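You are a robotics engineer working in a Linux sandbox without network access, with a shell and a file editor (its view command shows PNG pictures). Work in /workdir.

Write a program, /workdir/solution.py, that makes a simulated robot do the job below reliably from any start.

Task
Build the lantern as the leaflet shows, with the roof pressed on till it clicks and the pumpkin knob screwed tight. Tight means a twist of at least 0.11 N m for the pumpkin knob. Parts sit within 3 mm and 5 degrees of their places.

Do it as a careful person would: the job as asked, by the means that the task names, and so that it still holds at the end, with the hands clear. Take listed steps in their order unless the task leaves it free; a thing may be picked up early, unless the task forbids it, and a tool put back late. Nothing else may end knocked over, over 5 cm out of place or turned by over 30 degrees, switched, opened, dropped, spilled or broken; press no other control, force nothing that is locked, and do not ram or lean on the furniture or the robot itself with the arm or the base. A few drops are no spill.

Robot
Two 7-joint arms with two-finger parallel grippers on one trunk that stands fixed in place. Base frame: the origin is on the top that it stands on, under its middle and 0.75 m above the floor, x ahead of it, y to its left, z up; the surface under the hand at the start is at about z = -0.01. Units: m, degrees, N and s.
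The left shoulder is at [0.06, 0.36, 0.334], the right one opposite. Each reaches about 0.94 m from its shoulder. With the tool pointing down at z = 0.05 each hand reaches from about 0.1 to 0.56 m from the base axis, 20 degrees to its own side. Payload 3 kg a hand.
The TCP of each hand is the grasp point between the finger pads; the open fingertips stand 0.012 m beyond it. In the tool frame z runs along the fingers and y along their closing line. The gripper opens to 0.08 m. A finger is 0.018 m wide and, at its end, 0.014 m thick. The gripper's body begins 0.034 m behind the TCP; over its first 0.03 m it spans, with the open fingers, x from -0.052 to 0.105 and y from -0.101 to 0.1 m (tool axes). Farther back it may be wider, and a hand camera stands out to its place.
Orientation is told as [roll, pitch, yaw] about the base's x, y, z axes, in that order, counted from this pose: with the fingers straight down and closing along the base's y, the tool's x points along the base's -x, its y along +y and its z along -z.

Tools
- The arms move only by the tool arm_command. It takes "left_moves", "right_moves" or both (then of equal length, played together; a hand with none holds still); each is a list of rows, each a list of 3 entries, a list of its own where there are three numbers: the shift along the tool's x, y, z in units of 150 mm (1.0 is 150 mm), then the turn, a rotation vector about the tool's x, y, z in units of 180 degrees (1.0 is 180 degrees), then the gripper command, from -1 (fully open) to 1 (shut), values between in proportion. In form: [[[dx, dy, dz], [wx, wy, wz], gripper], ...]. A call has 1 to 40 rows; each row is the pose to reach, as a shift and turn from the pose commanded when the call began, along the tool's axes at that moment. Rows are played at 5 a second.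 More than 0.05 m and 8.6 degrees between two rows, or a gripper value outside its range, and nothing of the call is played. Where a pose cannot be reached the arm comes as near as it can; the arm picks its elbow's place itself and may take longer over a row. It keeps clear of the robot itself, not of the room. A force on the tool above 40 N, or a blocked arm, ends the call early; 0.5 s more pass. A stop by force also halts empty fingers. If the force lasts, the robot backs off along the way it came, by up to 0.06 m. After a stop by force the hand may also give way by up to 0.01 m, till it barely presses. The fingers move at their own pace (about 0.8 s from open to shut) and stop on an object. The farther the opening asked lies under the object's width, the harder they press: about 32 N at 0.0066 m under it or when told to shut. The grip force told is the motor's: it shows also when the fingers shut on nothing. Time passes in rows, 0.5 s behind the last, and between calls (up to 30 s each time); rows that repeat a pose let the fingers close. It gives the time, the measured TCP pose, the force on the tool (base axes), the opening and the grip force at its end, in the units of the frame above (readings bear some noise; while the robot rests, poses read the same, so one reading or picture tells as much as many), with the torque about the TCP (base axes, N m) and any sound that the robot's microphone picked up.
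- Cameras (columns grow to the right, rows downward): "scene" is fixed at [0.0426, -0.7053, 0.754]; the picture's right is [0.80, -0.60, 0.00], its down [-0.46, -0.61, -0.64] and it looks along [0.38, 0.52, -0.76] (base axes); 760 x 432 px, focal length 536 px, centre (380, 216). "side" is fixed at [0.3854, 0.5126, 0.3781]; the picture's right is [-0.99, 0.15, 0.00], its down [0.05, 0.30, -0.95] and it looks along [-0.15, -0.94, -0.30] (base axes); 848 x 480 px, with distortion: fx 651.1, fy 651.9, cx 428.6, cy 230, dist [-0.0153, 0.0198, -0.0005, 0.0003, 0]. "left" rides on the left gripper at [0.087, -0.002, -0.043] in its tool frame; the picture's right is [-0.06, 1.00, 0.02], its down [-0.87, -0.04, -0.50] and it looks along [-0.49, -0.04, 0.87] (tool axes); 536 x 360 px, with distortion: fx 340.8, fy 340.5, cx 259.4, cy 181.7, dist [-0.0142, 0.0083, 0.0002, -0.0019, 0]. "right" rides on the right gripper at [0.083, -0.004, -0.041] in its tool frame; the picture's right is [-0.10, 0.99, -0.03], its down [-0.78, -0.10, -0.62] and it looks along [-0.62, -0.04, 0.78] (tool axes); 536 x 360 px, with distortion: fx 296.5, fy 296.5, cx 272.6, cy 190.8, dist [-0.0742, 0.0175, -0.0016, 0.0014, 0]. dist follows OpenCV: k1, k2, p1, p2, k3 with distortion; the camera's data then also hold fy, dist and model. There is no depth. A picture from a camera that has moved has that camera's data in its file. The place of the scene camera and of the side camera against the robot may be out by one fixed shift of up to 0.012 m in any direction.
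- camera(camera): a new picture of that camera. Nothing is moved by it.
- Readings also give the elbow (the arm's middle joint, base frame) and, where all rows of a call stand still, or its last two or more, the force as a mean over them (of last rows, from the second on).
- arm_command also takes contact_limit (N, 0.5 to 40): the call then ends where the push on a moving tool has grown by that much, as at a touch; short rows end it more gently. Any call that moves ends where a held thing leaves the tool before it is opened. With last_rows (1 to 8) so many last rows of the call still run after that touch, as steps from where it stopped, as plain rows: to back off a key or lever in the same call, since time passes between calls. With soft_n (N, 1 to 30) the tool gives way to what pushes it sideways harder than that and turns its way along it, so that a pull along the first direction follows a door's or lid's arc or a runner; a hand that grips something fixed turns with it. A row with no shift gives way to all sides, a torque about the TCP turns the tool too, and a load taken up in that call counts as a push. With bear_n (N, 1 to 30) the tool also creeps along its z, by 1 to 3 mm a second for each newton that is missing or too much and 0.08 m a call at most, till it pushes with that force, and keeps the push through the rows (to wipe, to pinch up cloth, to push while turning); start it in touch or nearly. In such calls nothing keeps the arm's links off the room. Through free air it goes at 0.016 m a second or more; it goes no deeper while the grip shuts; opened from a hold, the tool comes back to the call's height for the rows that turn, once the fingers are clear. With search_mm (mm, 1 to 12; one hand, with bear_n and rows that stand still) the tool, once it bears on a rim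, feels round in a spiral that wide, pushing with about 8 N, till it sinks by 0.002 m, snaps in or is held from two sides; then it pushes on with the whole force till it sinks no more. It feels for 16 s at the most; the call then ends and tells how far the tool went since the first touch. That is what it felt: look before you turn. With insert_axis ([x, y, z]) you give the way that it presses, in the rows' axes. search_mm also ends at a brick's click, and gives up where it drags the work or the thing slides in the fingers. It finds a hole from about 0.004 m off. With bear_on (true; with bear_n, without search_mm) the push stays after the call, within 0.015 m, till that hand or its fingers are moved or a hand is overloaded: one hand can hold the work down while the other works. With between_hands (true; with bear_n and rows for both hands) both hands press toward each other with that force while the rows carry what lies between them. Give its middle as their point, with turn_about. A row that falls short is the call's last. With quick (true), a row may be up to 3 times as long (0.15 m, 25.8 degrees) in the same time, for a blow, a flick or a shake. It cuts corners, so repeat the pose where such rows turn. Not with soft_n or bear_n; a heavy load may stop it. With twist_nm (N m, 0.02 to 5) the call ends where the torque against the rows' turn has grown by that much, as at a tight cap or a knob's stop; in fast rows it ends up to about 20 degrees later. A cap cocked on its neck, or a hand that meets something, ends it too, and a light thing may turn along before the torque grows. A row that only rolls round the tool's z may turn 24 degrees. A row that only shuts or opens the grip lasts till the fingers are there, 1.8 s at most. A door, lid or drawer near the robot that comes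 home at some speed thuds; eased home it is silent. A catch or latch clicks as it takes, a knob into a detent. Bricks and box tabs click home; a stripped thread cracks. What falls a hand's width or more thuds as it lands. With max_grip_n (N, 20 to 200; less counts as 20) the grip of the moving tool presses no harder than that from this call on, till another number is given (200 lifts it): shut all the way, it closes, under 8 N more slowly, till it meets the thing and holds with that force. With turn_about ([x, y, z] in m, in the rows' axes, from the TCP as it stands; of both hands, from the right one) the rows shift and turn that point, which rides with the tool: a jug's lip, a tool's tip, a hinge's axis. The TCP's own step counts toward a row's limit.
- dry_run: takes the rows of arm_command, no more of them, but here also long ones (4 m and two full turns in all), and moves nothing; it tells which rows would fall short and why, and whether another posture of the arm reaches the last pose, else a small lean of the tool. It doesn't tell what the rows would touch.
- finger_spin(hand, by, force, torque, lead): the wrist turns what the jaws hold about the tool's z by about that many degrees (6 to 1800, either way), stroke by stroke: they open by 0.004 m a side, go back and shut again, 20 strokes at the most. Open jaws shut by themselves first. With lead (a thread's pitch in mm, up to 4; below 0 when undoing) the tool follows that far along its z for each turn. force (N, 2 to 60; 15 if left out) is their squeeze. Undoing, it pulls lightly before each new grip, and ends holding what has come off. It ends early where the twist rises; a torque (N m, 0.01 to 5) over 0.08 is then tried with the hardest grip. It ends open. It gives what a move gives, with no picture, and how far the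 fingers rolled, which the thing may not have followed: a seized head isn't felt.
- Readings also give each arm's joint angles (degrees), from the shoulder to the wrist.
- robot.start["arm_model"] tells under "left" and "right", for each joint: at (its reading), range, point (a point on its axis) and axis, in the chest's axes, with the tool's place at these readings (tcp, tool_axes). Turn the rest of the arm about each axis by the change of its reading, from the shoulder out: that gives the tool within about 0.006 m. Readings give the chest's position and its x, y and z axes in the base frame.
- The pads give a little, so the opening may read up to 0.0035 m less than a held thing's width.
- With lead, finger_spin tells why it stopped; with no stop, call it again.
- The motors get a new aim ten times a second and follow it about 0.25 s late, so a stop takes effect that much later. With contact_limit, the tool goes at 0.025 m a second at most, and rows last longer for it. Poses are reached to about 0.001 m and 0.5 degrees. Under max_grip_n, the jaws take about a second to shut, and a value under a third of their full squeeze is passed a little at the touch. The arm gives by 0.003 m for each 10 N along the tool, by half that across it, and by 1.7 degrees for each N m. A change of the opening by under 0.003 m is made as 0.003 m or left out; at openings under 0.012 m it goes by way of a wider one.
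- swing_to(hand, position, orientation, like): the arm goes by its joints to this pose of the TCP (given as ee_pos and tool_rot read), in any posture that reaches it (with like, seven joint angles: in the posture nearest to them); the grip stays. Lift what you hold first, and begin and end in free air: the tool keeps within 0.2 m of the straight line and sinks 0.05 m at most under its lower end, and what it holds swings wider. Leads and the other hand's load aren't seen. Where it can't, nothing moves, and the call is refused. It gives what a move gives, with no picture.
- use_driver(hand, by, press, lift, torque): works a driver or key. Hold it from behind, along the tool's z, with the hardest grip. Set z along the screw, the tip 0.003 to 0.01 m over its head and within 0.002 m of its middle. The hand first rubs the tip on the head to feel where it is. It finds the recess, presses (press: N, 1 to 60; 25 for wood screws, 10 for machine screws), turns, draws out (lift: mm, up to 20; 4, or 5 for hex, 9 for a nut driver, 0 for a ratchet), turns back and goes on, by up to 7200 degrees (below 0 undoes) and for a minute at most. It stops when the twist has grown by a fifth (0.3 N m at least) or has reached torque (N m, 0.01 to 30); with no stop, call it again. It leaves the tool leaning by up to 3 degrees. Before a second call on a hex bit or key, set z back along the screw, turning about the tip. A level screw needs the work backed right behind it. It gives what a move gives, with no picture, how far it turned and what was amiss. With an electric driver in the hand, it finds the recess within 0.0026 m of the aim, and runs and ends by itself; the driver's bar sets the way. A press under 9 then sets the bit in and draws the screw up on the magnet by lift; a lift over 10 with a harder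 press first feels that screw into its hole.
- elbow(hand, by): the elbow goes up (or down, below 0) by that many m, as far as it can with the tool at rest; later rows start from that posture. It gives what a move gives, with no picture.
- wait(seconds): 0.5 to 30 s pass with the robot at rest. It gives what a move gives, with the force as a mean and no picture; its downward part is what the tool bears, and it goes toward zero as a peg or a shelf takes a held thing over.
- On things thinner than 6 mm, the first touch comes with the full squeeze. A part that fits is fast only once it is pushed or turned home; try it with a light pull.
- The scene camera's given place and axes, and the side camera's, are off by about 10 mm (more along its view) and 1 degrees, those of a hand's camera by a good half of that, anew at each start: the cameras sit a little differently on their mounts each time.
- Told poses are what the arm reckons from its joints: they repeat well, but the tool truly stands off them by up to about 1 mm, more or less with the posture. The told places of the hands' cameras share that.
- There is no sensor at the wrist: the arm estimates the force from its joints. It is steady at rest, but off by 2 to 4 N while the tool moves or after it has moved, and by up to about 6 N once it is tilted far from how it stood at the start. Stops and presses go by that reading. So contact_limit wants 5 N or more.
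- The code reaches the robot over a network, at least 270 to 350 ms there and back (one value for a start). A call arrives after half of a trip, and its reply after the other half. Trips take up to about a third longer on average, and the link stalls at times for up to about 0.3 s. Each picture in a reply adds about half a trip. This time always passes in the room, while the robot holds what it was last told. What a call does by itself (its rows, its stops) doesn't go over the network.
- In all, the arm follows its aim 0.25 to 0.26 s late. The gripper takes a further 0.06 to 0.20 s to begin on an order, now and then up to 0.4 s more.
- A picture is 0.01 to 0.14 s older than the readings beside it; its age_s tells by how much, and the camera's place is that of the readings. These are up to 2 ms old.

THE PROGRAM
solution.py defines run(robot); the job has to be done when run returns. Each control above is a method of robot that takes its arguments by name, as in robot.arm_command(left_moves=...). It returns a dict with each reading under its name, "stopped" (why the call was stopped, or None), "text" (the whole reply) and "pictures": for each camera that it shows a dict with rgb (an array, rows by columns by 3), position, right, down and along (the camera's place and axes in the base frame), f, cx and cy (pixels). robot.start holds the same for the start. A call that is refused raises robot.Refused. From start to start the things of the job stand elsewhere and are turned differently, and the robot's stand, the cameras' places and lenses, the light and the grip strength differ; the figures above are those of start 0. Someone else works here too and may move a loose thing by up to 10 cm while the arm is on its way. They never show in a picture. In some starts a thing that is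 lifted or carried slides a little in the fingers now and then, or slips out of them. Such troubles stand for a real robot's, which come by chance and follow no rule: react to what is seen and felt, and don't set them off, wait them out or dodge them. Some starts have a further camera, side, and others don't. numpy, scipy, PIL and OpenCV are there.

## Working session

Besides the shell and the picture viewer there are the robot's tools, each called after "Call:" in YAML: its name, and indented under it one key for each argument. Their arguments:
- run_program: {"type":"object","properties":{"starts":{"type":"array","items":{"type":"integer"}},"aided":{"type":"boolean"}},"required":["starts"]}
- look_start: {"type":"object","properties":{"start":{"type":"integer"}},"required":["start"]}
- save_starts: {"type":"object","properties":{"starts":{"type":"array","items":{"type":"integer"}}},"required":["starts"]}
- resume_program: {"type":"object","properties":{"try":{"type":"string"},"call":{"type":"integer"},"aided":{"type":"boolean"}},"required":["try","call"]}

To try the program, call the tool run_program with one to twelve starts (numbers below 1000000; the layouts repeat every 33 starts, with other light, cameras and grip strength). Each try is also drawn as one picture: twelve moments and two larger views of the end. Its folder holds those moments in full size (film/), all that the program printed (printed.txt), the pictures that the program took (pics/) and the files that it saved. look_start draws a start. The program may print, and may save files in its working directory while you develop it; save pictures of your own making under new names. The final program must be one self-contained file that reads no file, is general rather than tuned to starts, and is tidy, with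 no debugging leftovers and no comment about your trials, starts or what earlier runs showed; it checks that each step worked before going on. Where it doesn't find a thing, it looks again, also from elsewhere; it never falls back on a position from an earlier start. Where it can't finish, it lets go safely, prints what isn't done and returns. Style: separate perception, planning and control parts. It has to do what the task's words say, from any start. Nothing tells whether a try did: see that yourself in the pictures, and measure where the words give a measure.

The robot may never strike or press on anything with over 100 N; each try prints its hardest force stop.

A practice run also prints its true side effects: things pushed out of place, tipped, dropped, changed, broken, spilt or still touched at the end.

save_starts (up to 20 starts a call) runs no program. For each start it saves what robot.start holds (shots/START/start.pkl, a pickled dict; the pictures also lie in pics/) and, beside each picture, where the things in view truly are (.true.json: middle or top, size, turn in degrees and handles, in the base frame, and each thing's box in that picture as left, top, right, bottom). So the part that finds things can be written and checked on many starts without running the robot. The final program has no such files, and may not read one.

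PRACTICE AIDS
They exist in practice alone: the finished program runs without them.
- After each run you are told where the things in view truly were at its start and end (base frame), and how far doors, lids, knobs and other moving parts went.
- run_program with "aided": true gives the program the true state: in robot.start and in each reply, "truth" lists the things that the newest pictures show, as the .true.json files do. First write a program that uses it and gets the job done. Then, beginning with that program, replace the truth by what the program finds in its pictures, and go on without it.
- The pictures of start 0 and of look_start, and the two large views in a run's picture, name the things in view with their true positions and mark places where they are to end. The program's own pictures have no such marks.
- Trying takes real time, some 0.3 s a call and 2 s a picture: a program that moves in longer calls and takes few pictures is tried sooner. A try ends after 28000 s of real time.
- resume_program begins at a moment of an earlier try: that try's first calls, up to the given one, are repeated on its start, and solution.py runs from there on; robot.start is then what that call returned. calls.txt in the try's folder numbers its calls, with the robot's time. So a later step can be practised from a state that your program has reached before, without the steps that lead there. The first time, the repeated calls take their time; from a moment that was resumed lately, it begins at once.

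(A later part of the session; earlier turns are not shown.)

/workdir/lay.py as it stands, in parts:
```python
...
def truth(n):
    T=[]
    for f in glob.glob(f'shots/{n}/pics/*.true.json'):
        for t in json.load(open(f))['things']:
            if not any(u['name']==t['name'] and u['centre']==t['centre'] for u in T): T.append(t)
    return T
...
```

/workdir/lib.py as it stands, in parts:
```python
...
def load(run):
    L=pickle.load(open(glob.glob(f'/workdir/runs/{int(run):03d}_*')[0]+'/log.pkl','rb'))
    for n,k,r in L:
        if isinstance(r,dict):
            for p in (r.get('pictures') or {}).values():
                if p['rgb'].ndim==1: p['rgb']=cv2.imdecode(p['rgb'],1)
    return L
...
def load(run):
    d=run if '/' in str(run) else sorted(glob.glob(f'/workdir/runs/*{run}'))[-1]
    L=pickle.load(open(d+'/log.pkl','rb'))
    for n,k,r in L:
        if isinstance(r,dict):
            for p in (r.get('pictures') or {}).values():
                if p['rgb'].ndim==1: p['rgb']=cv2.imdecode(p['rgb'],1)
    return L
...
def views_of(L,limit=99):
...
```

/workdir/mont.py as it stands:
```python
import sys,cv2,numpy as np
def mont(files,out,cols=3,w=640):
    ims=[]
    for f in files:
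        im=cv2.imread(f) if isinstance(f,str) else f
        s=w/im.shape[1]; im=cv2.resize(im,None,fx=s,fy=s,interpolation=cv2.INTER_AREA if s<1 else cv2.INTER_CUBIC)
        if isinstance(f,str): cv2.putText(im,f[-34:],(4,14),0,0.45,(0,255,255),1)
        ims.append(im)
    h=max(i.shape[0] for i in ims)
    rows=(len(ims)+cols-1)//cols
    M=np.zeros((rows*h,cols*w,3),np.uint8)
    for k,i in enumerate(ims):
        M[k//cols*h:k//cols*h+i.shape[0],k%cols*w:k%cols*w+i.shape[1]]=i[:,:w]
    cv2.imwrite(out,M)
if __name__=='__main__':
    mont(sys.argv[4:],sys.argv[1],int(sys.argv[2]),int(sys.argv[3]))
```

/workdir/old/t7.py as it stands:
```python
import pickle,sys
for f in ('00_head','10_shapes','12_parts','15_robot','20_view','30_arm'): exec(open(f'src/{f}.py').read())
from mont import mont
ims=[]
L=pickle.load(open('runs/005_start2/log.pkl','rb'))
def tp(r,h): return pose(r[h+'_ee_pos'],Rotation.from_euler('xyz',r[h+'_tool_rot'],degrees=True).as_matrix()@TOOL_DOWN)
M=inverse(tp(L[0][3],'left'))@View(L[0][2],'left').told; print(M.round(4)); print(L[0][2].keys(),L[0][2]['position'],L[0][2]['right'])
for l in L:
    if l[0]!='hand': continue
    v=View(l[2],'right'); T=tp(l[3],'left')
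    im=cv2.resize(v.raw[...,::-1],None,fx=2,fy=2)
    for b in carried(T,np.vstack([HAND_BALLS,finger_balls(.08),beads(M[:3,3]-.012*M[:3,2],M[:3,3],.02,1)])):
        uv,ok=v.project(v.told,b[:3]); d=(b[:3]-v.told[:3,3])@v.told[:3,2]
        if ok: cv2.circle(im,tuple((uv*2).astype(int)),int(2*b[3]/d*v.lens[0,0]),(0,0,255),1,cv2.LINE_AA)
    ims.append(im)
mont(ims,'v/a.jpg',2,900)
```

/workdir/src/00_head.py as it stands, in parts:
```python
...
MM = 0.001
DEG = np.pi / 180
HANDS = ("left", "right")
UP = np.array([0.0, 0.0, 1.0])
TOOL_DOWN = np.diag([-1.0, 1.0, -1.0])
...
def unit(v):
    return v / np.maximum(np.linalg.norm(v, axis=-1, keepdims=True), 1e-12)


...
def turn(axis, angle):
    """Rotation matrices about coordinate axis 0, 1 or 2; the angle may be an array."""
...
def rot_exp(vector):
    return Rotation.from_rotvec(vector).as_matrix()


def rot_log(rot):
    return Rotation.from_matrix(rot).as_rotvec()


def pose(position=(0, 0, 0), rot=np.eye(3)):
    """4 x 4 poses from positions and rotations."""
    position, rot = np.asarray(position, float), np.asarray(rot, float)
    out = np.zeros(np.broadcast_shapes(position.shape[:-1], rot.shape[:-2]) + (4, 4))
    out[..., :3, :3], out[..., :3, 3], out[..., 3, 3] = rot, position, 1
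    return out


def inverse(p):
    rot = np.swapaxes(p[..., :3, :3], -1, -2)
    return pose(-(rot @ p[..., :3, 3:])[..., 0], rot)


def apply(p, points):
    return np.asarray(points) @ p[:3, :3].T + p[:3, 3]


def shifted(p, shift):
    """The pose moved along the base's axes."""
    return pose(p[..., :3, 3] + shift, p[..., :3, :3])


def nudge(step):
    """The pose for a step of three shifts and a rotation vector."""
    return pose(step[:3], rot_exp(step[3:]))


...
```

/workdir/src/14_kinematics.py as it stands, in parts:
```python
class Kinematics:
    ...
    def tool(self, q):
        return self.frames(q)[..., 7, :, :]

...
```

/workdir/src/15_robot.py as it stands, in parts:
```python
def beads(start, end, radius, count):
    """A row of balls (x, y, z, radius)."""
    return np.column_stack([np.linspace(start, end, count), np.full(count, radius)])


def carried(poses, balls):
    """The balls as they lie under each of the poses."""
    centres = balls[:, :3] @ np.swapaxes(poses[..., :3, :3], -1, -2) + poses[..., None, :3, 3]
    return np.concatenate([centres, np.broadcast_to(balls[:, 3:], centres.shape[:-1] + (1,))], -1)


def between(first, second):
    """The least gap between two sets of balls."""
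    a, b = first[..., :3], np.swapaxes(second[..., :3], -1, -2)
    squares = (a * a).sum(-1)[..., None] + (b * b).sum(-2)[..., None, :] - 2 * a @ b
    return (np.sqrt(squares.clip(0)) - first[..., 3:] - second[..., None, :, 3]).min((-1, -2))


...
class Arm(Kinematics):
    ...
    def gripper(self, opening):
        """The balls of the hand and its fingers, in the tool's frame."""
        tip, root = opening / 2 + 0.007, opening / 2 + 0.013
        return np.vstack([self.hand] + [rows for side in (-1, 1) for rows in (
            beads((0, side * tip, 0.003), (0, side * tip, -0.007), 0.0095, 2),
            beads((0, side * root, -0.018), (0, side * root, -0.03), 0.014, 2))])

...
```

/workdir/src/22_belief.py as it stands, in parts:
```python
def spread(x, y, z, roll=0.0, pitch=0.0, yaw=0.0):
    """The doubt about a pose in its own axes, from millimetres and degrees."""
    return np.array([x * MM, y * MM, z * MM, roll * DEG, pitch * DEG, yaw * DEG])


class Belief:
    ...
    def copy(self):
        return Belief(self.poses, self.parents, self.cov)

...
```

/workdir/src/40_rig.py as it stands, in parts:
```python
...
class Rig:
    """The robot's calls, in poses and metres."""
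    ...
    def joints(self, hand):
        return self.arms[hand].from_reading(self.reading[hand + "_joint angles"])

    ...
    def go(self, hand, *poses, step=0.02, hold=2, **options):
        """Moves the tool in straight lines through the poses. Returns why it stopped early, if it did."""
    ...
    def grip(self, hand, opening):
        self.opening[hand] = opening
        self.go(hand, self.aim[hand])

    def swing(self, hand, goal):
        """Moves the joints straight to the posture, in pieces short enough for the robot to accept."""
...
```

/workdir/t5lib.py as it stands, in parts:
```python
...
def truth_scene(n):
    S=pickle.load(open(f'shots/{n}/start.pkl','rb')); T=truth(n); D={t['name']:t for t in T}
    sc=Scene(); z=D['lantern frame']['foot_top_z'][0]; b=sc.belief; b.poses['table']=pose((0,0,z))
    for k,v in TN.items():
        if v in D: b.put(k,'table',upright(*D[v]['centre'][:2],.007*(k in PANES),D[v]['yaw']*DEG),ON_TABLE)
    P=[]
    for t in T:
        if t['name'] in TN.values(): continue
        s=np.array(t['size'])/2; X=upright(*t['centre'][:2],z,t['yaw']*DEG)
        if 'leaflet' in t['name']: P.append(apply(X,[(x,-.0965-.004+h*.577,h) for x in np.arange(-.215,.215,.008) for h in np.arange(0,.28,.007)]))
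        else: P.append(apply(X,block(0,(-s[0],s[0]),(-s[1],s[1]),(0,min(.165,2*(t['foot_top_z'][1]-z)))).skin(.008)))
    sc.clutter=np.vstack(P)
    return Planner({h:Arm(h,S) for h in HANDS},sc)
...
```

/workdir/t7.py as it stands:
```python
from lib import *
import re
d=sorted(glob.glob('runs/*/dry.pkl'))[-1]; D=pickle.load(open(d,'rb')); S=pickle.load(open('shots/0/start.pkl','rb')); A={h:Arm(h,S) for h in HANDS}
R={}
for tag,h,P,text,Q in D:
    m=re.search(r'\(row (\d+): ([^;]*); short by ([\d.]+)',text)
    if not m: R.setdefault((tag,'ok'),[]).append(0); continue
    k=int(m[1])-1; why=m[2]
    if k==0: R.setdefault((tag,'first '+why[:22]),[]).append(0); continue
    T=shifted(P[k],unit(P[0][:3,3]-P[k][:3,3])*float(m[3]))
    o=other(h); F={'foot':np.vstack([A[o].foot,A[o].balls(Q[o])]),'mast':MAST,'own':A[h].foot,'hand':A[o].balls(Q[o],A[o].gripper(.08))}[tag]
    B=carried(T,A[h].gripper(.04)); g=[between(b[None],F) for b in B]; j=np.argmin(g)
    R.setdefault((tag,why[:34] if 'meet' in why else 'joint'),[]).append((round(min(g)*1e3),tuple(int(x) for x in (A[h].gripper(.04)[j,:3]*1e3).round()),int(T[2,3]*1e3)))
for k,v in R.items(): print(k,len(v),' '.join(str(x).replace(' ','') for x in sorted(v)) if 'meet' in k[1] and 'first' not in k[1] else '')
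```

Call:
run_program:
  starts: [0]
  aided: true

```text
start 0: the program ran to its end; ended at 85 s after 216 calls; force stops 0; side effects: none; picture: runs/014_start0/film.png
truly, at the start (base frame, m): lantern frame middle [0.293, -0.24, 0.036], turned -95.0 degrees; battery candle middle [0.054, -0.24, 0.026], turned -137.0 degrees; orange pane middle [0.349, 0.002, 0.035], turned 125.0 degrees; green pane middle [0.273, -0.05, 0.035], turned -55.0 degrees; purple pane middle [0.236, -0.076, 0.035], turned -55.0 degrees; yellow pane middle [0.315, -0.021, 0.035], turned 125.0 degrees; lantern roof middle [0.233, -0.436, 0.021], turned -85.0 degrees; pumpkin knob middle [0.328, -0.361, 0.005], turned -142.0 degrees; lantern leaflet middle [0.586, -0.286, 0.123], turned -97.0 degrees; thumb knob middle [0.406, 0.062, 0.01], turned 81.0 degrees; pane holder middle [0.294, -0.036, -0.001], turned -55.0 degrees; green spider leg middle [0.375, 0.139, 0.023], turned -95.0 degrees; sweet dish middle [0.481, 0.188, 0.005], turned 85.0 degrees; green spider leg middle [0.333, 0.142, 0.023], turned -95.0 degrees
truly, at the end (base frame, m): lantern frame middle [0.293, -0.24, 0.036], turned -95.0 degrees; battery candle middle [0.054, -0.24, 0.026], turned -137.0 degrees; orange pane middle [0.349, 0.002, 0.035], turned 125.0 degrees; green pane middle [0.273, -0.05, 0.035], turned -55.0 degrees; purple pane middle [0.236, -0.076, 0.035], turned -55.0 degrees; yellow pane middle [0.315, -0.021, 0.035], turned 125.0 degrees; lantern roof middle [0.233, -0.436, 0.021], turned -85.0 degrees; pumpkin knob middle [0.328, -0.361, 0.005], turned -142.0 degrees; lantern leaflet middle [0.586, -0.286, 0.123], turned -97.0 degrees
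```

```bash
cd /workdir && python3 t7.py
```

```text
('foot', "the arm would meet the robot's bod") 32 (6,(95,0,-57),140) (12,(95,0,-57),140) (26,(95,0,-57),12) (27,(-8,-90,-46),40) (29,(8,-90,-46),12) (29,(95,0,-57),40) (30,(8,-90,-46),12) (31,(-8,-90,-46),12) (31,(-8,-90,-46),12) (31,(0,-27,3),80) (31,(0,27,3),12) (31,(95,0,-57),40) (33,(-38,0,-54),40) (33,(95,0,-57),80) (34,(-8,90,-46),40) (35,(-38,0,-74),80) (35,(-8,-90,-46),40) (35,(-8,90,-46),40) (35,(8,-90,-46),40) (35,(8,-90,-46),80) (37,(-38,0,-74),80) (37,(-38,0,-54),40) (37,(95,0,-57),80) (39,(0,-27,3),80) (39,(8,-90,-46),80) (40,(-38,0,-74),80) (40,(-38,0,-54),80) (41,(-8,90,-46),40) (41,(0,78,-78),80) (44,(0,27,3),40) (46,(8,-90,-46),80) (47,(8,-90,-46),40)
('foot', 'the arm would meet the other arm') 30 (-7,(95,0,-57),140) (-3,(95,0,-57),80) (1,(0,-78,-78),200) (3,(-8,-90,-46),200) (3,(-8,90,-46),200) (3,(95,0,-57),200) (4,(0,-78,-78),200) (6,(0,78,-78),200) (7,(0,-78,-78),140) (8,(-38,0,-74),200) (8,(0,-78,-78),200) (8,(0,-78,-78),200) (8,(95,0,-57),200) (10,(-8,-90,-46),200) (10,(95,0,-57),200) (11,(0,78,-78),200) (11,(95,0,-57),200) (13,(0,-78,-78),200) (16,(0,68,-125),140) (17,(-8,-90,-46),140) (24,(0,68,-125),200) (25,(0,68,-125),200) (26,(0,68,-125),200) (28,(0,-78,-78),140) (28,(0,-78,-78),140) (28,(0,0,-140),140) (29,(0,0,-140),140) (31,(95,0,-57),80) (44,(0,27,3),140) (51,(-38,0,-54),40)
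('foot', 'first the arm would meet the') 8 
('mast', "the arm would meet the robot's bod") 36 (-50,(0,-78,-78),40) (-48,(0,-52,-78),40) (-47,(0,33,-30),80) (-41,(0,-33,-30),80) (-39,(0,0,-105),12) (-39,(8,0,-46),80) (-38,(-8,-15,-46),80) (-38,(-8,-15,-46),80) (-37,(0,-52,-78),12) (-37,(0,0,-105),12) (-37,(95,0,-57),12) (-35,(0,0,-105),12) (-35,(95,0,-57),12) (-34,(95,0,-57),12) (-33,(0,-26,-78),40) (-33,(0,0,-105),12) (-32,(95,0,-57),80) (-31,(95,0,-57),80) (-30,(0,-78,-78),140) (-28,(0,-78,-78),12) (-28,(95,0,-57),80) (-27,(0,-78,-78),140) (-25,(0,-78,-78),200) (-24,(0,-33,-18),80) (-22,(0,-78,-78),200) (-21,(0,-78,-78),140) (-20,(0,-78,-78),140) (-19,(-8,-90,-46),140) (-19,(0,-27,3),140) (-18,(0,78,-78),40) (-13,(8,75,-46),80) (-12,(0,-78,-78),200) (-4,(0,78,-78),12) (-1,(0,78,-78),12) (3,(0,78,-78),200) (16,(8,90,-46),200)
('mast', 'joint') 1 
('mast', 'ok') 2 
('mast', 'first the arm would meet the') 1 
('own', "the arm would meet the robot's bod") 40 (8,(92,-2,-52),12) (14,(92,-2,-52),12) (15,(92,-2,-52),12) (15,(92,-2,-52),12) (16,(92,-2,-52),12) (16,(92,-2,-52),12) (17,(92,-2,-52),40) (20,(8,90,-46),12) (20,(92,-2,-52),12) (21,(-8,90,-46),12) (21,(8,-90,-46),12) (21,(8,90,-46),12) (22,(-8,90,-46),12) (22,(8,-90,-46),12) (22,(8,90,-46),12) (23,(92,-2,-52),40) (25,(92,-2,-52),40) (27,(8,90,-46),12) (27,(92,-2,-52),12) (28,(-8,90,-46),12) (28,(-8,90,-46),40) (28,(0,27,3),12) (28,(8,-90,-46),12) (28,(8,-90,-46),40) (29,(92,-2,-52),12) (30,(-8,90,-46),40) (30,(8,-90,-46),12) (31,(-8,90,-46),40) (33,(8,90,-46),40) (35,(8,-90,-46),12) (37,(-8,-90,-46),40) (38,(-8,90,-46),40) (39,(0,27,3),40) (39,(8,-90,-46),40) (39,(8,90,-46),40) (41,(-8,-90,-46),40) (41,(-8,90,-46),40) (41,(0,27,3),40) (42,(0,27,3),12) (43,(-8,-90,-46),40)
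('own', 'joint') 10 
('hand', 'the arm would meet the other arm') 22 (-7,(0,-78,-78),428) (-5,(0,78,-78),423) (-3,(0,-78,-78),427) (-3,(0,0,-140),375) (-2,(0,0,-105),387) (-2,(0,68,-125),333) (1,(0,0,-105),402) (2,(0,0,-140),338) (5,(0,-78,-78),384) (9,(0,-78,-78),366) (11,(0,68,-125),302) (12,(0,68,-125),316) (20,(0,0,-140),299) (22,(0,0,-140),293) (27,(0,68,-125),281) (29,(0,68,-125),278) (30,(0,0,-140),299) (31,(0,0,-140),279) (32,(0,0,-140),287) (38,(0,0,-140),268) (39,(0,0,-140),267) (39,(0,0,-140),281)
('hand', 'joint') 27 
('hand', 'first the arm is stretched') 1 
```

```bash
cd /workdir && cat >> t7.py <<'E'
print('----')
from scipy.optimize import least_squares
BB=[]
for tag,h,P,text,Q in D:
    m=re.search(r'\(row (\d+): ([^;]*); short by ([\d.]+)',text)
    if m and int(m[1])>1 and 'body' in m[2] and tag in('foot','own'):
        k=int(m[1])-1; T=shifted(P[k],unit(P[0][:3,3]-P[k][:3,3])*float(m[3])-(.06,-.36,0)); BB.append(carried(T,A[h].gripper(.04)))
BB=np.array(BB)
def f(x,cam=True):
    B=BB.copy(); B[:,-13:-8,3]-=x[3]
    return between(B,np.array([[x[0],0,x[1],x[2]]]))
r=least_squares(f,[0,.05,.11,0]); print(r.x,np.sort(r.fun*1e3).round().astype(int))
def f(x):
    B=BB.copy(); B[:,-13:-8,3]-=x[6]
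    return between(B,np.array([[x[0],0,x[1],x[2]],[x[3],0,x[4],x[5]]]))
r=least_squares(f,[0,.08,.11,-.07,.05,.11,0]); print(r.x,np.sort(r.fun*1e3).round().astype(int))
E
python3 t7.py | sed -n '/----/,$p'
```

```text
----
[0.0055 0.1238 0.1005 0.0136] [-11 -11 -11 -10 -10 -10  -9  -9  -9  -8  -7  -7  -7  -7  -7  -5  -5  -4  -4  -4  -4  -3  -3  -3  -3  -3  -2  -2  -2  -2  -2  -2  -2  -1  -1  -1   0   0   0   0   0   0   0   1   1   1   2   2   3   3   3   3   3   3
   3   3   4   4   4   4   5   6   7   8   9   9  10  13  14  20  21  21]
[ 0.0055  0.1238  0.1005 -0.076   0.2279  0.0351  0.0136] [-11 -11 -11 -10 -10 -10  -9  -9  -9  -8  -7  -7  -7  -7  -7  -5  -5  -4  -4  -4  -4  -3  -3  -3  -3  -3  -2  -2  -2  -2  -2  -2  -2  -1  -1  -1   0   0   0   0   0   0   0   1   1   1   2   2   3   3   3   3   3   3
   3   3   4   4   4   4   5   6   7   8   9   9  10  13  14  20  21  21]
```

```bash
cd /workdir && cat >> t7.py <<'E'
print('====')
TT=[];CC=[]
for tag,h,P,text,Q in D:
    m=re.search(r'\(row (\d+): ([^;]*); short by ([\d.]+)',text)
    if m and int(m[1])>1 and 'body' in m[2] and tag in('foot','own'):
        k=int(m[1])-1; TT.append(shifted(P[k],unit(P[0][:3,3]-P[k][:3,3])*float(m[3])-(.06,-.36,0))); CC.append(A[h].bracket[:3,3])
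TT=np.array(TT);CC=np.array(CC)
def g(x,full=False):
    H=np.vstack([beads((0,-x[0],-x[1]),(0,x[0],-x[1]),x[2],9),[(0,0,-x[3],x[4])],[(*CC[0],x[5])]])
    B=carried(TT,H); F=beads((x[6],0,x[7]),(x[6],0,x[8]),.1,8)
    if full: return np.array([between(B[:,i:i+1],F) for i in range(len(H))]).argmin(0)
    return between(B,F)
best=None
for i in range(30):
    x0=np.array([.06,.07,.04,.01,.03,.02,0,.03,.12])*np.random.uniform(.6,1.4,9)
    r=least_squares(g,x0,loss='soft_l1',f_scale=.002)
    if best is None or r.cost<best.cost: best=r
print(best.x,np.sort(best.fun*1e3).round().astype(int),np.bincount(g(best.x,1)))
E
python3 t7.py | sed -n '/====/,$p'
```

```text
====
[-0.0652  0.0551  0.0346  0.0564  0.0563  0.0054  0.005  -0.0279  0.1563] [-9 -9 -9 -8 -8 -7 -6 -6 -6 -6 -5 -5 -5 -5 -5 -5 -4 -4 -3 -3 -3 -3 -3 -2 -2 -2 -2 -1 -1 -1 -1 -1  0  0  0  0  0  0  0  0  1  1  1  1  1  2  2  2  2  2  3  3  3  3  3  4  4  4  4  4  5  6  6  6  6  7  9  9 16 17 19 19] [24  0  0  0  0  0  0  0 21 12 15]
```

```bash
cd /workdir && python3 - <<'E'
from lib import *
for n in range(33):
    for t in truth(n):
        if t['name'] in('pumpkin knob','battery candle'):
            d=np.subtract(t['centre'][:2],(.06,-.36))
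            if np.hypot(*d)<.165: print(n,t['name'][-6:],d,'%.3f'%np.hypot(*d),t['foot_top_z'][0],end=' | ')
E
cat > exp/s2.py <<'E'
def run(robot):
    import re,pickle
    rig=Rig(robot); rng=np.random.default_rng(0); out=[]
    for h in HANDS:
        T=rig.tool(h); rig.go(h,shifted(T,UP*max(0.0,0.42-T[2,3])),step=.03,hold=0)
    rig.swing('right',np.array([-88,-5,0,-135,0,115,0])*DEG)
    def dry(tag,h,poses):
        T=rig.tool(h); rows=[[(apply(inverse(T),p[:3,3])/.15).tolist(),(rot_log(T[:3,:3].T@p[:3,:3])/np.pi).tolist(),0.0] for p in poses]
        try: r=robot.r.dry_run(**{h+'_moves':rows})
        except robot.Refused as e: print(e); return
        m=re.search(r'\(row (\d+): ([^;]*); short by ([\d.]+)',r['text'])
        if not m: return 'ok'
        p=poses[int(m[1])-1]; out.append(('own',h,poses,r['text'],{k:rig.joints(k) for k in HANDS}))
        return '%.0f%s'%((np.hypot(p[0,3]-.06,p[1,3]+.36)+float(m[3]))*1e3,'B' if 'body' in m[2] else 'j'+''.join(re.findall(r'\d',m[2].split('at its')[0])) if 'joint' in m[2] else m[2][-10:])
    def line(c,a,r0,r1,z,R): return [pose((c[0]+r*np.cos(a),c[1]+r*np.sin(a),z),R) for r in np.linspace(r0,r1,40)]
    for op in(.08,.046):
      rig.grip('right',op)
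      for tilt in(30,40,50,60,70):
        a=-88*DEG
        print('op',op,'tilt',tilt,[dry('own','right',line((.06,-.36),a,.26,.08,.01,rot_exp(np.array([-np.sin(a),np.cos(a),0])*tilt*DEG)@turn(2,a+y*DEG)@TOOL_DOWN)) for y in(-179,-165,-150,-135,135,150,165,179)])
E
./mk exp/s2.py exp/dev.py
```

```text
0 candle [-0.006  0.12 ] 0.120 -0.01 | 3 candle [0.066 0.143] 0.157 -0.006 | 4 candle [0.063 0.149] 0.162 -0.005 | 4 n knob [ 0.057 -0.099] 0.114 -0.005 | 6 candle [ 0.116 -0.079] 0.140 -0.009 | 6 n knob [ 0.005 -0.118] 0.118 -0.009 | 7 candle [0.115 0.116] 0.163 -0.003 | 7 n knob [ 0.102 -0.09 ] 0.136 -0.003 | 10 candle [ 0.065 -0.092] 0.113 -0.008 | 10 n knob [0.124 0.106] 0.163 -0.008 | 11 n knob [0.144 0.014] 0.145 -0.008 | 15 n knob [0.12  0.103] 0.158 -0.007 | 16 candle [0.01  0.129] 0.129 -0.006 | 16 n knob [ 0.079 -0.114] 0.139 -0.006 | 20 n knob [ 0.017 -0.113] 0.114 -0.001 | 22 n knob [0.141 0.041] 0.147 -0.007 | 24 candle [0.12  0.071] 0.139 -0.002 | 25 n knob [0.05 0.11] 0.121 -0.008 | 27 n knob [0.096 0.106] 0.143 -0.008 | 28 candle [0.142 0.063] 0.155 -0.005 | 28 n knob [ 0.112 -0.058] 0.126 -0.005 | 29 n knob [ 0.14  -0.001] 0.140 -0.007 | 30 candle [0.118 0.028] 0.121 -0.009 | 31 n knob [ 0.143 -0.004] 0.143 -0.008 | 32 candle [ 0.157 -0.04 ] 0.162 -0.003 | 
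```

Call:
run_program:
  starts: [0]
  aided: true

```text
start 0: the program ran to its end; ended at 41 s after 86 calls; force stops 0; side effects: none; picture: runs/015_start0/film.png
truly, at the start (base frame, m): lantern frame middle [0.293, -0.24, 0.036], turned -95.0 degrees; battery candle middle [0.054, -0.24, 0.026], turned -137.0 degrees; orange pane middle [0.349, 0.002, 0.035], turned 125.0 degrees; green pane middle [0.273, -0.05, 0.035], turned -55.0 degrees; purple pane middle [0.236, -0.076, 0.035], turned -55.0 degrees; yellow pane middle [0.315, -0.021, 0.035], turned 125.0 degrees; lantern roof middle [0.233, -0.436, 0.021], turned -85.0 degrees; pumpkin knob middle [0.328, -0.361, 0.005], turned -142.0 degrees; lantern leaflet middle [0.586, -0.286, 0.123], turned -97.0 degrees; thumb knob middle [0.406, 0.062, 0.01], turned 81.0 degrees; pane holder middle [0.294, -0.036, -0.001], turned -55.0 degrees; green spider leg middle [0.375, 0.139, 0.023], turned -95.0 degrees; sweet dish middle [0.481, 0.188, 0.005], turned 85.0 degrees; green spider leg middle [0.333, 0.142, 0.023], turned -95.0 degrees
truly, at the end (base frame, m): lantern frame middle [0.293, -0.24, 0.036], turned -95.0 degrees; battery candle middle [0.054, -0.24, 0.026], turned -137.0 degrees; orange pane middle [0.349, 0.002, 0.035], turned 125.0 degrees; green pane middle [0.273, -0.05, 0.035], turned -55.0 degrees; purple pane middle [0.236, -0.076, 0.035], turned -55.0 degrees; yellow pane middle [0.315, -0.021, 0.035], turned 125.0 degrees; lantern roof middle [0.233, -0.436, 0.021], turned -85.0 degrees; pumpkin knob middle [0.328, -0.361, 0.005], turned -142.0 degrees; stone tomb middle [0.132, -0.764, 0.08], turned -114.0 degrees; vertebra middle [0.031, -0.75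, -0.004], turned -74.0 degrees; skeleton leg middle [0.094, -0.602, 0.035], turned -95.0 degrees; skeleton arm middle [0.173, -0.581, 0.086], turned -95.0 degrees; skeleton arm middle [0.217, -0.584, 0.086], turned -95.0 degrees; skeleton leg middle [0.098, -0.554, 0.035], turned -95.0 degrees; limb holder middle [0.172, -0.585, 0.025], turned -95.0 degrees; lantern leaflet middle [0.586, -0.286, 0.123], turned -97.0 degrees
```

```bash
cd /workdir && d=$(ls -dt runs/* | head -1); echo $d; cut -c1-300 $d/printed.txt | grep -v '^ *$'; python3 -c "
import pickle; S=pickle.load(open('shots/0/start.pkl','rb')); print(S['arm_model']['right']['range'])"
```

```text
runs/015_start0
  #1 arm_command left 1.9 [0.5892, -0.1191, 0.4193] [0.0, 0.0, 0.0] q [44 32 -3 59  1 88 42]  F [1.6, -0.6, -0.8] -0.02 g 0.08 0.0 
  #2 arm_command right 4.0 [0.5724, -0.3604, 0.4204] [0.0, 0.0, 0.0] q [  0  -9   0 116   0  73   0]  F [0.8, -1.1, 0.8] -0.06 g 0.08 0.1 
  #3 swing_to right 7.0 [0.4071, -0.6938, 0.3313] [0.1, 7.6, -43.9] q [-43  -7  -1 125   0  69   0] dq 1 F [-0.4, -0.3, 0.9] 0.01 g 0.08 0.1 
  #4 swing_to right 9.3 [0.0757, -0.7927, 0.2503] [0.0, 14.9, -88.0] q [-84  -5  -4 135   0  65   0] dq 4 F [1.0, 0.0, 0.6] 0.06 g 0.08 0.0 
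  #5 arm_command right 11.6 [0.0755, -0.7928, 0.2502] [0.0, 14.9, -87.9] q [-84  -5  -4 135   0  65   0]  F [0.5, -0.1, 1.2] -0.06 g 0.08 0.1 
op 0.08 tilt 30 ['270j27', '116j4', '113j4', '127B', '140B', '126B', '122j47', '141j47']
op 0.08 tilt 40 ['269j27', '103B', '109B', '126B', '128B', '115B', '103B', '101B']
op 0.08 tilt 50 ['268j27', '91B', '110B', '125B', '123B', '115B', '100B', '90B']
op 0.08 tilt 60 ['267j27', '86B', '111B', '119B', '118B', '117B', '96B', 'ok']
op 0.08 tilt 70 ['266j27', '85B', '108B', '114B', '113B', '113B', '96B', 'ok']
  #6 arm_command right 27.1 [0.0749, -0.7935, 0.2498] [0.0, 14.9, -87.9] q [-84  -5  -4 135   0  65   0]  F [0.7, 0.0, 1.3] 0.05 g 0.046 0.1 
op 0.046 tilt 30 ['271j27', '115B', '113j4', '127B', '140B', '127B', '122j47', '142j47']
op 0.046 tilt 40 ['269j27', '104B', '104B', '114B', '128B', '116B', '109B', '102B']
op 0.046 tilt 50 ['268j27', '92B', '102B', '114B', '114B', '104B', '92B', '91B']
op 0.046 tilt 60 ['267j27', '86B', '103B', '116B', '114B', '100B', '88B', 'ok']
op 0.046 tilt 70 ['266j27', 'ok', '106B', '113B', '111B', '102B', '83B', 'ok']
[[-164.0, 164.0], [-99.0, 99.0], [-164.0, 164.0], [6.0, 174.0], [-164.0, 164.0], [-33.0, 179.0], [-209.0, 119.0]]
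```

```bash
cd /workdir && cat > exp/s2.py <<'E'
def run(robot):
    rig=Rig(robot.r); rng=np.random.default_rng(0)
    for h in HANDS:
        T=rig.tool(h); rig.go(h,shifted(T,UP*max(0.0,0.42-T[2,3])),step=.03,hold=0)
    def test(h,T):
        rig.go(h,shifted(T,.1*UP),T); print(h,rig.joints(h)/DEG)
        for tag in 'BCDE':
            E=[];E2=[]
            for k in range(7):
                G=T@nudge(rng.normal(0,1,6)*spread(.5,.5,0,.2,.2,.3))
                if tag=='B': rig.go(h,shifted(G,.012*UP),G,step=.004)
                if tag=='C': rig.go(h,G@nudge(spread(4,4,-12,1,1,1.5)),shifted(G,.006*UP),G,step=.004)
                if tag=='D': rig.go(h,G@nudge(spread(4,4,-12,1,1,1.5)),G@nudge(spread(4,4,-12,1,1,1.5)),shifted(G,.006*UP),shifted(G,.006*UP),G,step=.002)
                if tag=='E': rig.go(h,G@nudge(spread(10,10,-25,3,3,4)),shifted(G,.012*UP),G,step=.005)
                def err(G): X=rig.tool(h); return np.append((X[:3,3]-G[:3,3])/MM,rot_log(X[:3,:3]@G[:3,:3].T)/DEG)
                E.append(err(G)); G=shifted(G,-.005*UP); rig.go(h,G,step=.002); E2.append(err(G))
            for e in(E,E2): print(tag,np.mean(e,0).round(2),np.std(e,0).round(2))
    rig.swing('right',np.array([-75,-25,0,-115,0,95,0])*DEG)
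    rig.go('left',pose((.35,-.2,.42),TOOL_DOWN))
    test('left',pose((.3,-.24,.2),turn(2,-.4)@TOOL_DOWN))
    rig.go('left',pose((.35,-.2,.42),TOOL_DOWN)); rig.swing('left',np.array([25,-25,0,-115,0,95,0])*DEG); rig.swing('right',np.array([20,-25,0,-115,0,95,0])*DEG)
    test('right',pose((.36,-.24,.2),turn(2,.6)@TOOL_DOWN))
E
./mk exp/s2.py exp/dev.py
```

```text
(no output)
```

Call:
run_program:
  starts: [0]
  aided: true

```text
start 0: the program ran to its end; ended at 359 s after 124 calls; force stops 0; side effects: none; picture: runs/016_start0/film.png
truly, at the start (base frame, m): lantern frame middle [0.293, -0.24, 0.036], turned -95.0 degrees; battery candle middle [0.054, -0.24, 0.026], turned -137.0 degrees; orange pane middle [0.349, 0.002, 0.035], turned 125.0 degrees; green pane middle [0.273, -0.05, 0.035], turned -55.0 degrees; purple pane middle [0.236, -0.076, 0.035], turned -55.0 degrees; yellow pane middle [0.315, -0.021, 0.035], turned 125.0 degrees; lantern roof middle [0.233, -0.436, 0.021], turned -85.0 degrees; pumpkin knob middle [0.328, -0.361, 0.005], turned -142.0 degrees; lantern leaflet middle [0.586, -0.286, 0.123], turned -97.0 degrees; thumb knob middle [0.406, 0.062, 0.01], turned 81.0 degrees; pane holder middle [0.294, -0.036, -0.001], turned -55.0 degrees; green spider leg middle [0.375, 0.139, 0.023], turned -95.0 degrees; sweet dish middle [0.481, 0.188, 0.005], turned 85.0 degrees; green spider leg middle [0.333, 0.142, 0.023], turned -95.0 degrees
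truly, at the end (base frame, m): lantern frame middle [0.293, -0.24, 0.036], turned -95.0 degrees; battery candle middle [0.054, -0.24, 0.026], turned -137.0 degrees; orange pane middle [0.349, 0.002, 0.035], turned 125.0 degrees; green pane middle [0.273, -0.05, 0.035], turned -55.0 degrees; purple pane middle [0.236, -0.076, 0.035], turned -55.0 degrees; yellow pane middle [0.315, -0.021, 0.035], turned 125.0 degrees; lantern roof middle [0.233, -0.436, 0.021], turned -85.0 degrees; pumpkin knob middle [0.328, -0.361, 0.005], turned -142.0 degrees; lantern leaflet middle [0.586, -0.286, 0.123], turned -97.0 degrees; pane holder middle [0.294, -0.036, -0.001], turned -55.0 degrees; thumb knob middle [0.406, 0.062, 0.01], turned 81.0 degrees; skeleton arm middle [0.217, -0.584, 0.086], turned -95.0 degrees; skeleton arm middle [0.173, -0.581, 0.086], turned -95.0 degrees; green spider leg middle [0.375, 0.139, 0.023], turned -95.0 degrees; green spider leg middle [0.333, 0.142, 0.023], turned -95.0 degrees; green spider leg middle [0.291, 0.146, 0.023], turned -95.0 degrees
```

```bash
cd /workdir && d=$(ls -dt runs/* | head -1); echo $d; cut -c1-300 $d/printed.txt | grep -v '^ *$'
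```

```text
runs/016_start0
left [ -61.6   25.2   -7.4 -104.2    4.4  129.2  -48.3]
B [-0.21  0.1  -0.11 -0.06 -0.09  0.16] [0.27 0.31 0.31 0.09 0.16 0.08]
B [-0.18 -0.16 -0.26 -0.05 -0.09  0.16] [0.14 0.26 0.22 0.09 0.15 0.08]
C [-0.04  0.01 -0.24 -0.02  0.02 -0.11] [0.09 0.15 0.29 0.13 0.12 0.12]
C [-0.06 -0.19 -0.1  -0.02  0.02 -0.11] [0.19 0.23 0.26 0.13 0.12 0.12]
D [-0.27  0.01 -0.33  0.    0.09 -0.04] [0.27 0.21 0.18 0.11 0.12 0.18]
D [-0.21 -0.19 -0.04  0.    0.09 -0.04] [0.16 0.09 0.23 0.11 0.12 0.18]
E [-0.17  0.03  0.03 -0.01  0.14 -0.14] [0.25 0.15 0.13 0.11 0.12 0.09]
E [-0.19 -0.1   0.01 -0.01  0.14 -0.14] [0.12 0.19 0.17 0.11 0.12 0.09]
right [  22.1  -27.3   -0.5 -168.1   -0.2  140.8  -12.5]
B [-0.38 -0.76  0.13 -0.06  0.02  0.03] [0.14 0.38 0.24 0.14 0.11 0.14]
B [-0.28 -0.73 -0.04 -0.06  0.02  0.03] [0.1  0.35 0.24 0.14 0.11 0.14]
C [-0.37 -0.68  0.04 -0.03 -0.01 -0.15] [0.19 0.29 0.22 0.11 0.1  0.12]
C [-0.27 -0.76  0.29 -0.03 -0.01 -0.15] [0.17 0.31 0.3  0.11 0.1  0.12]
D [-0.42 -0.64 -0.11 -0.06  0.03 -0.12] [0.13 0.19 0.2  0.12 0.1  0.14]
D [-0.44 -0.7   0.23 -0.06  0.03 -0.13] [0.14 0.29 0.27 0.12 0.1  0.16]
E [-0.45 -0.73 -0.06 -0.02  0.08 -0.09] [0.12 0.13 0.24 0.09 0.13 0.15]
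E [-0.36 -0.8  -0.06 -0.02  0.08 -0.09] [0.16 0.23 0.26 0.09 0.13 0.15]
```

```bash
cd /workdir && python3 - <<'E'
from lib import *
for run in('125','103'):
  L=load(run); rig,sc,V,T=views_of(L)
  for h in HANDS:
    B=[v.bracket for v in V if v.hand==h]; D=np.array([np.append((b@inverse(B[0]))[:3,3]/MM,rot_log((b@inverse(B[0]))[:3,:3])/DEG) for b in B]); print(h,D.std(0))
for n,k,r in L[8:17]:
    print(n,r.get('right_ee_pos'),r.get('right_tool_rot'),r.get('right_joint angles'),{a:b for a,b in r['pictures']['right'].items() if a in('position','along')} if n=='camera' else '')
E
ls runs; head -c 1500 runs/016_start0/calls.txt
```

```text
left [0. 0. 0. 0. 0. 0.]
right [0.1029 0.1641 0.2212 0.0478 0.0631 0.0384]
left [0.1231 0.1521 0.1377 0.0617 0.0334 0.0309]
right [0.1119 0.1195 0.167  0.0623 0.033  0.052 ]
swing_to [0.2926, 0.0555, 0.403] [4.6, 28.2, 59.3] [62.3, 3.9, -3.7, 100.8, 4.6, 103.6, 0.3] 
wait [0.2922, 0.0553, 0.4031] [4.5, 28.2, 59.4] [62.3, 3.8, -3.7, 100.9, 4.5, 103.5, 0.3] 
camera None None None {'position': array([0.2642, 0.0074, 0.4803]), 'along': array([ 0.0384,  0.0689, -0.9969])}
swing_to [0.2971, -0.1086, 0.3969] [4.4, 35.2, 45.0] [43.2, -14.2, 0.8, 122.9, 4.2, 106.6, 0.3] 
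wait [0.2971, -0.1083, 0.3968] [4.4, 35.2, 45.1] [43.2, -14.2, 0.8, 122.8, 4.1, 106.6, 0.2] 
camera None None None {'position': array([ 0.2649, -0.1408,  0.4798]), 'along': array([-0.0308, -0.03  , -0.9991])}
swing_to [0.4599, -0.1021, 0.4034] [4.7, 28.2, 31.3] [35.6, 3.8, -5.0, 100.9, 4.7, 103.6, 0.3] 
wait [0.4595, -0.102, 0.4036] [4.7, 28.1, 31.4] [35.6, 3.7, -5.0, 100.9, 4.7, 103.5, 0.3] 
camera None None None {'position': array([ 0.4125, -0.1312,  0.4807]), 'along': array([ 0.0668,  0.0461, -0.9967])}
003_start7
004_start7
005_start2
006_start2
007_start2
008_start2
009_start2
010_start2
011_start0
012_start100
012_start103
012_start105
012_start109
012_start111
012_start116
012_start117
012_start122
012_start125
012_start128
013_start0
014_start0
015_start0
016_start0
1 1.9 s arm_command
2 4.0 s arm_command
3 6.8 s swing_to
4 8.8 s swing_to
5 12.7 s arm_command
6 16.6 s arm_command
7 19.4 s arm_command
8 21.3 s arm_command
9 24.3 s arm_command
10 26.2 s arm_command
11 29.2 s arm_command
12 31.1 s arm_command
13 34.1 s arm_command
14 36.0 s arm_command
15 39.0 s arm_command
16 40.9 s arm_command
17 43.9 s arm_command
18 45.8 s arm_command
19 48.8 s arm_command
20 50.6 s arm_command
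21 53.9 s arm_command
22 55.7 s arm_command
23 59.0 s arm_command
24 60.8 s arm_command
25 64.0 s arm_command
26 65.9 s arm_command
27 69.1 s arm_command
28 71.0 s arm_command
29 74.2 s arm_command
30 76.0 s arm_command
31 79.3 s arm_command
32 81.2 s arm_command
33 84.4 s arm_command
34 86.2 s arm_command
35 91.5 s arm_command
36 93.3 s arm_command
37 98.8 s arm_command
38 100.6 s arm_command
39 105.8 s arm_command
40 107.7 s arm_command
41 113.0 s arm_command
42 114.8 s arm_command
43 120.1 s arm_command
44 121.9 s arm_command
45 127.4 s arm_command
46 129.2 s arm_command
47 134.7 s arm_command
48 136.5 s arm_command
49 140.6 s arm_command
50 142.4 s arm_command
51 146.5 s arm_command
52 148.3 s arm_command
53 152.3 s arm_command
54 154.2 s arm_command
55 158.3 s arm_command
56 160.1 s arm_command
57 164.1 s arm_command
58 166.0 s arm_command
59 170.0 s arm_command
60 171.9 s arm_command
61 175.9 s arm_command
62 177.8 s arm_command
63 181.4 s arm_command
64 184.4 s swing_to
65 186.7 s swing_to
66 189.9 s swing_to
67 192.2 s swing_to
68 197.5 s arm_command
69 2
```

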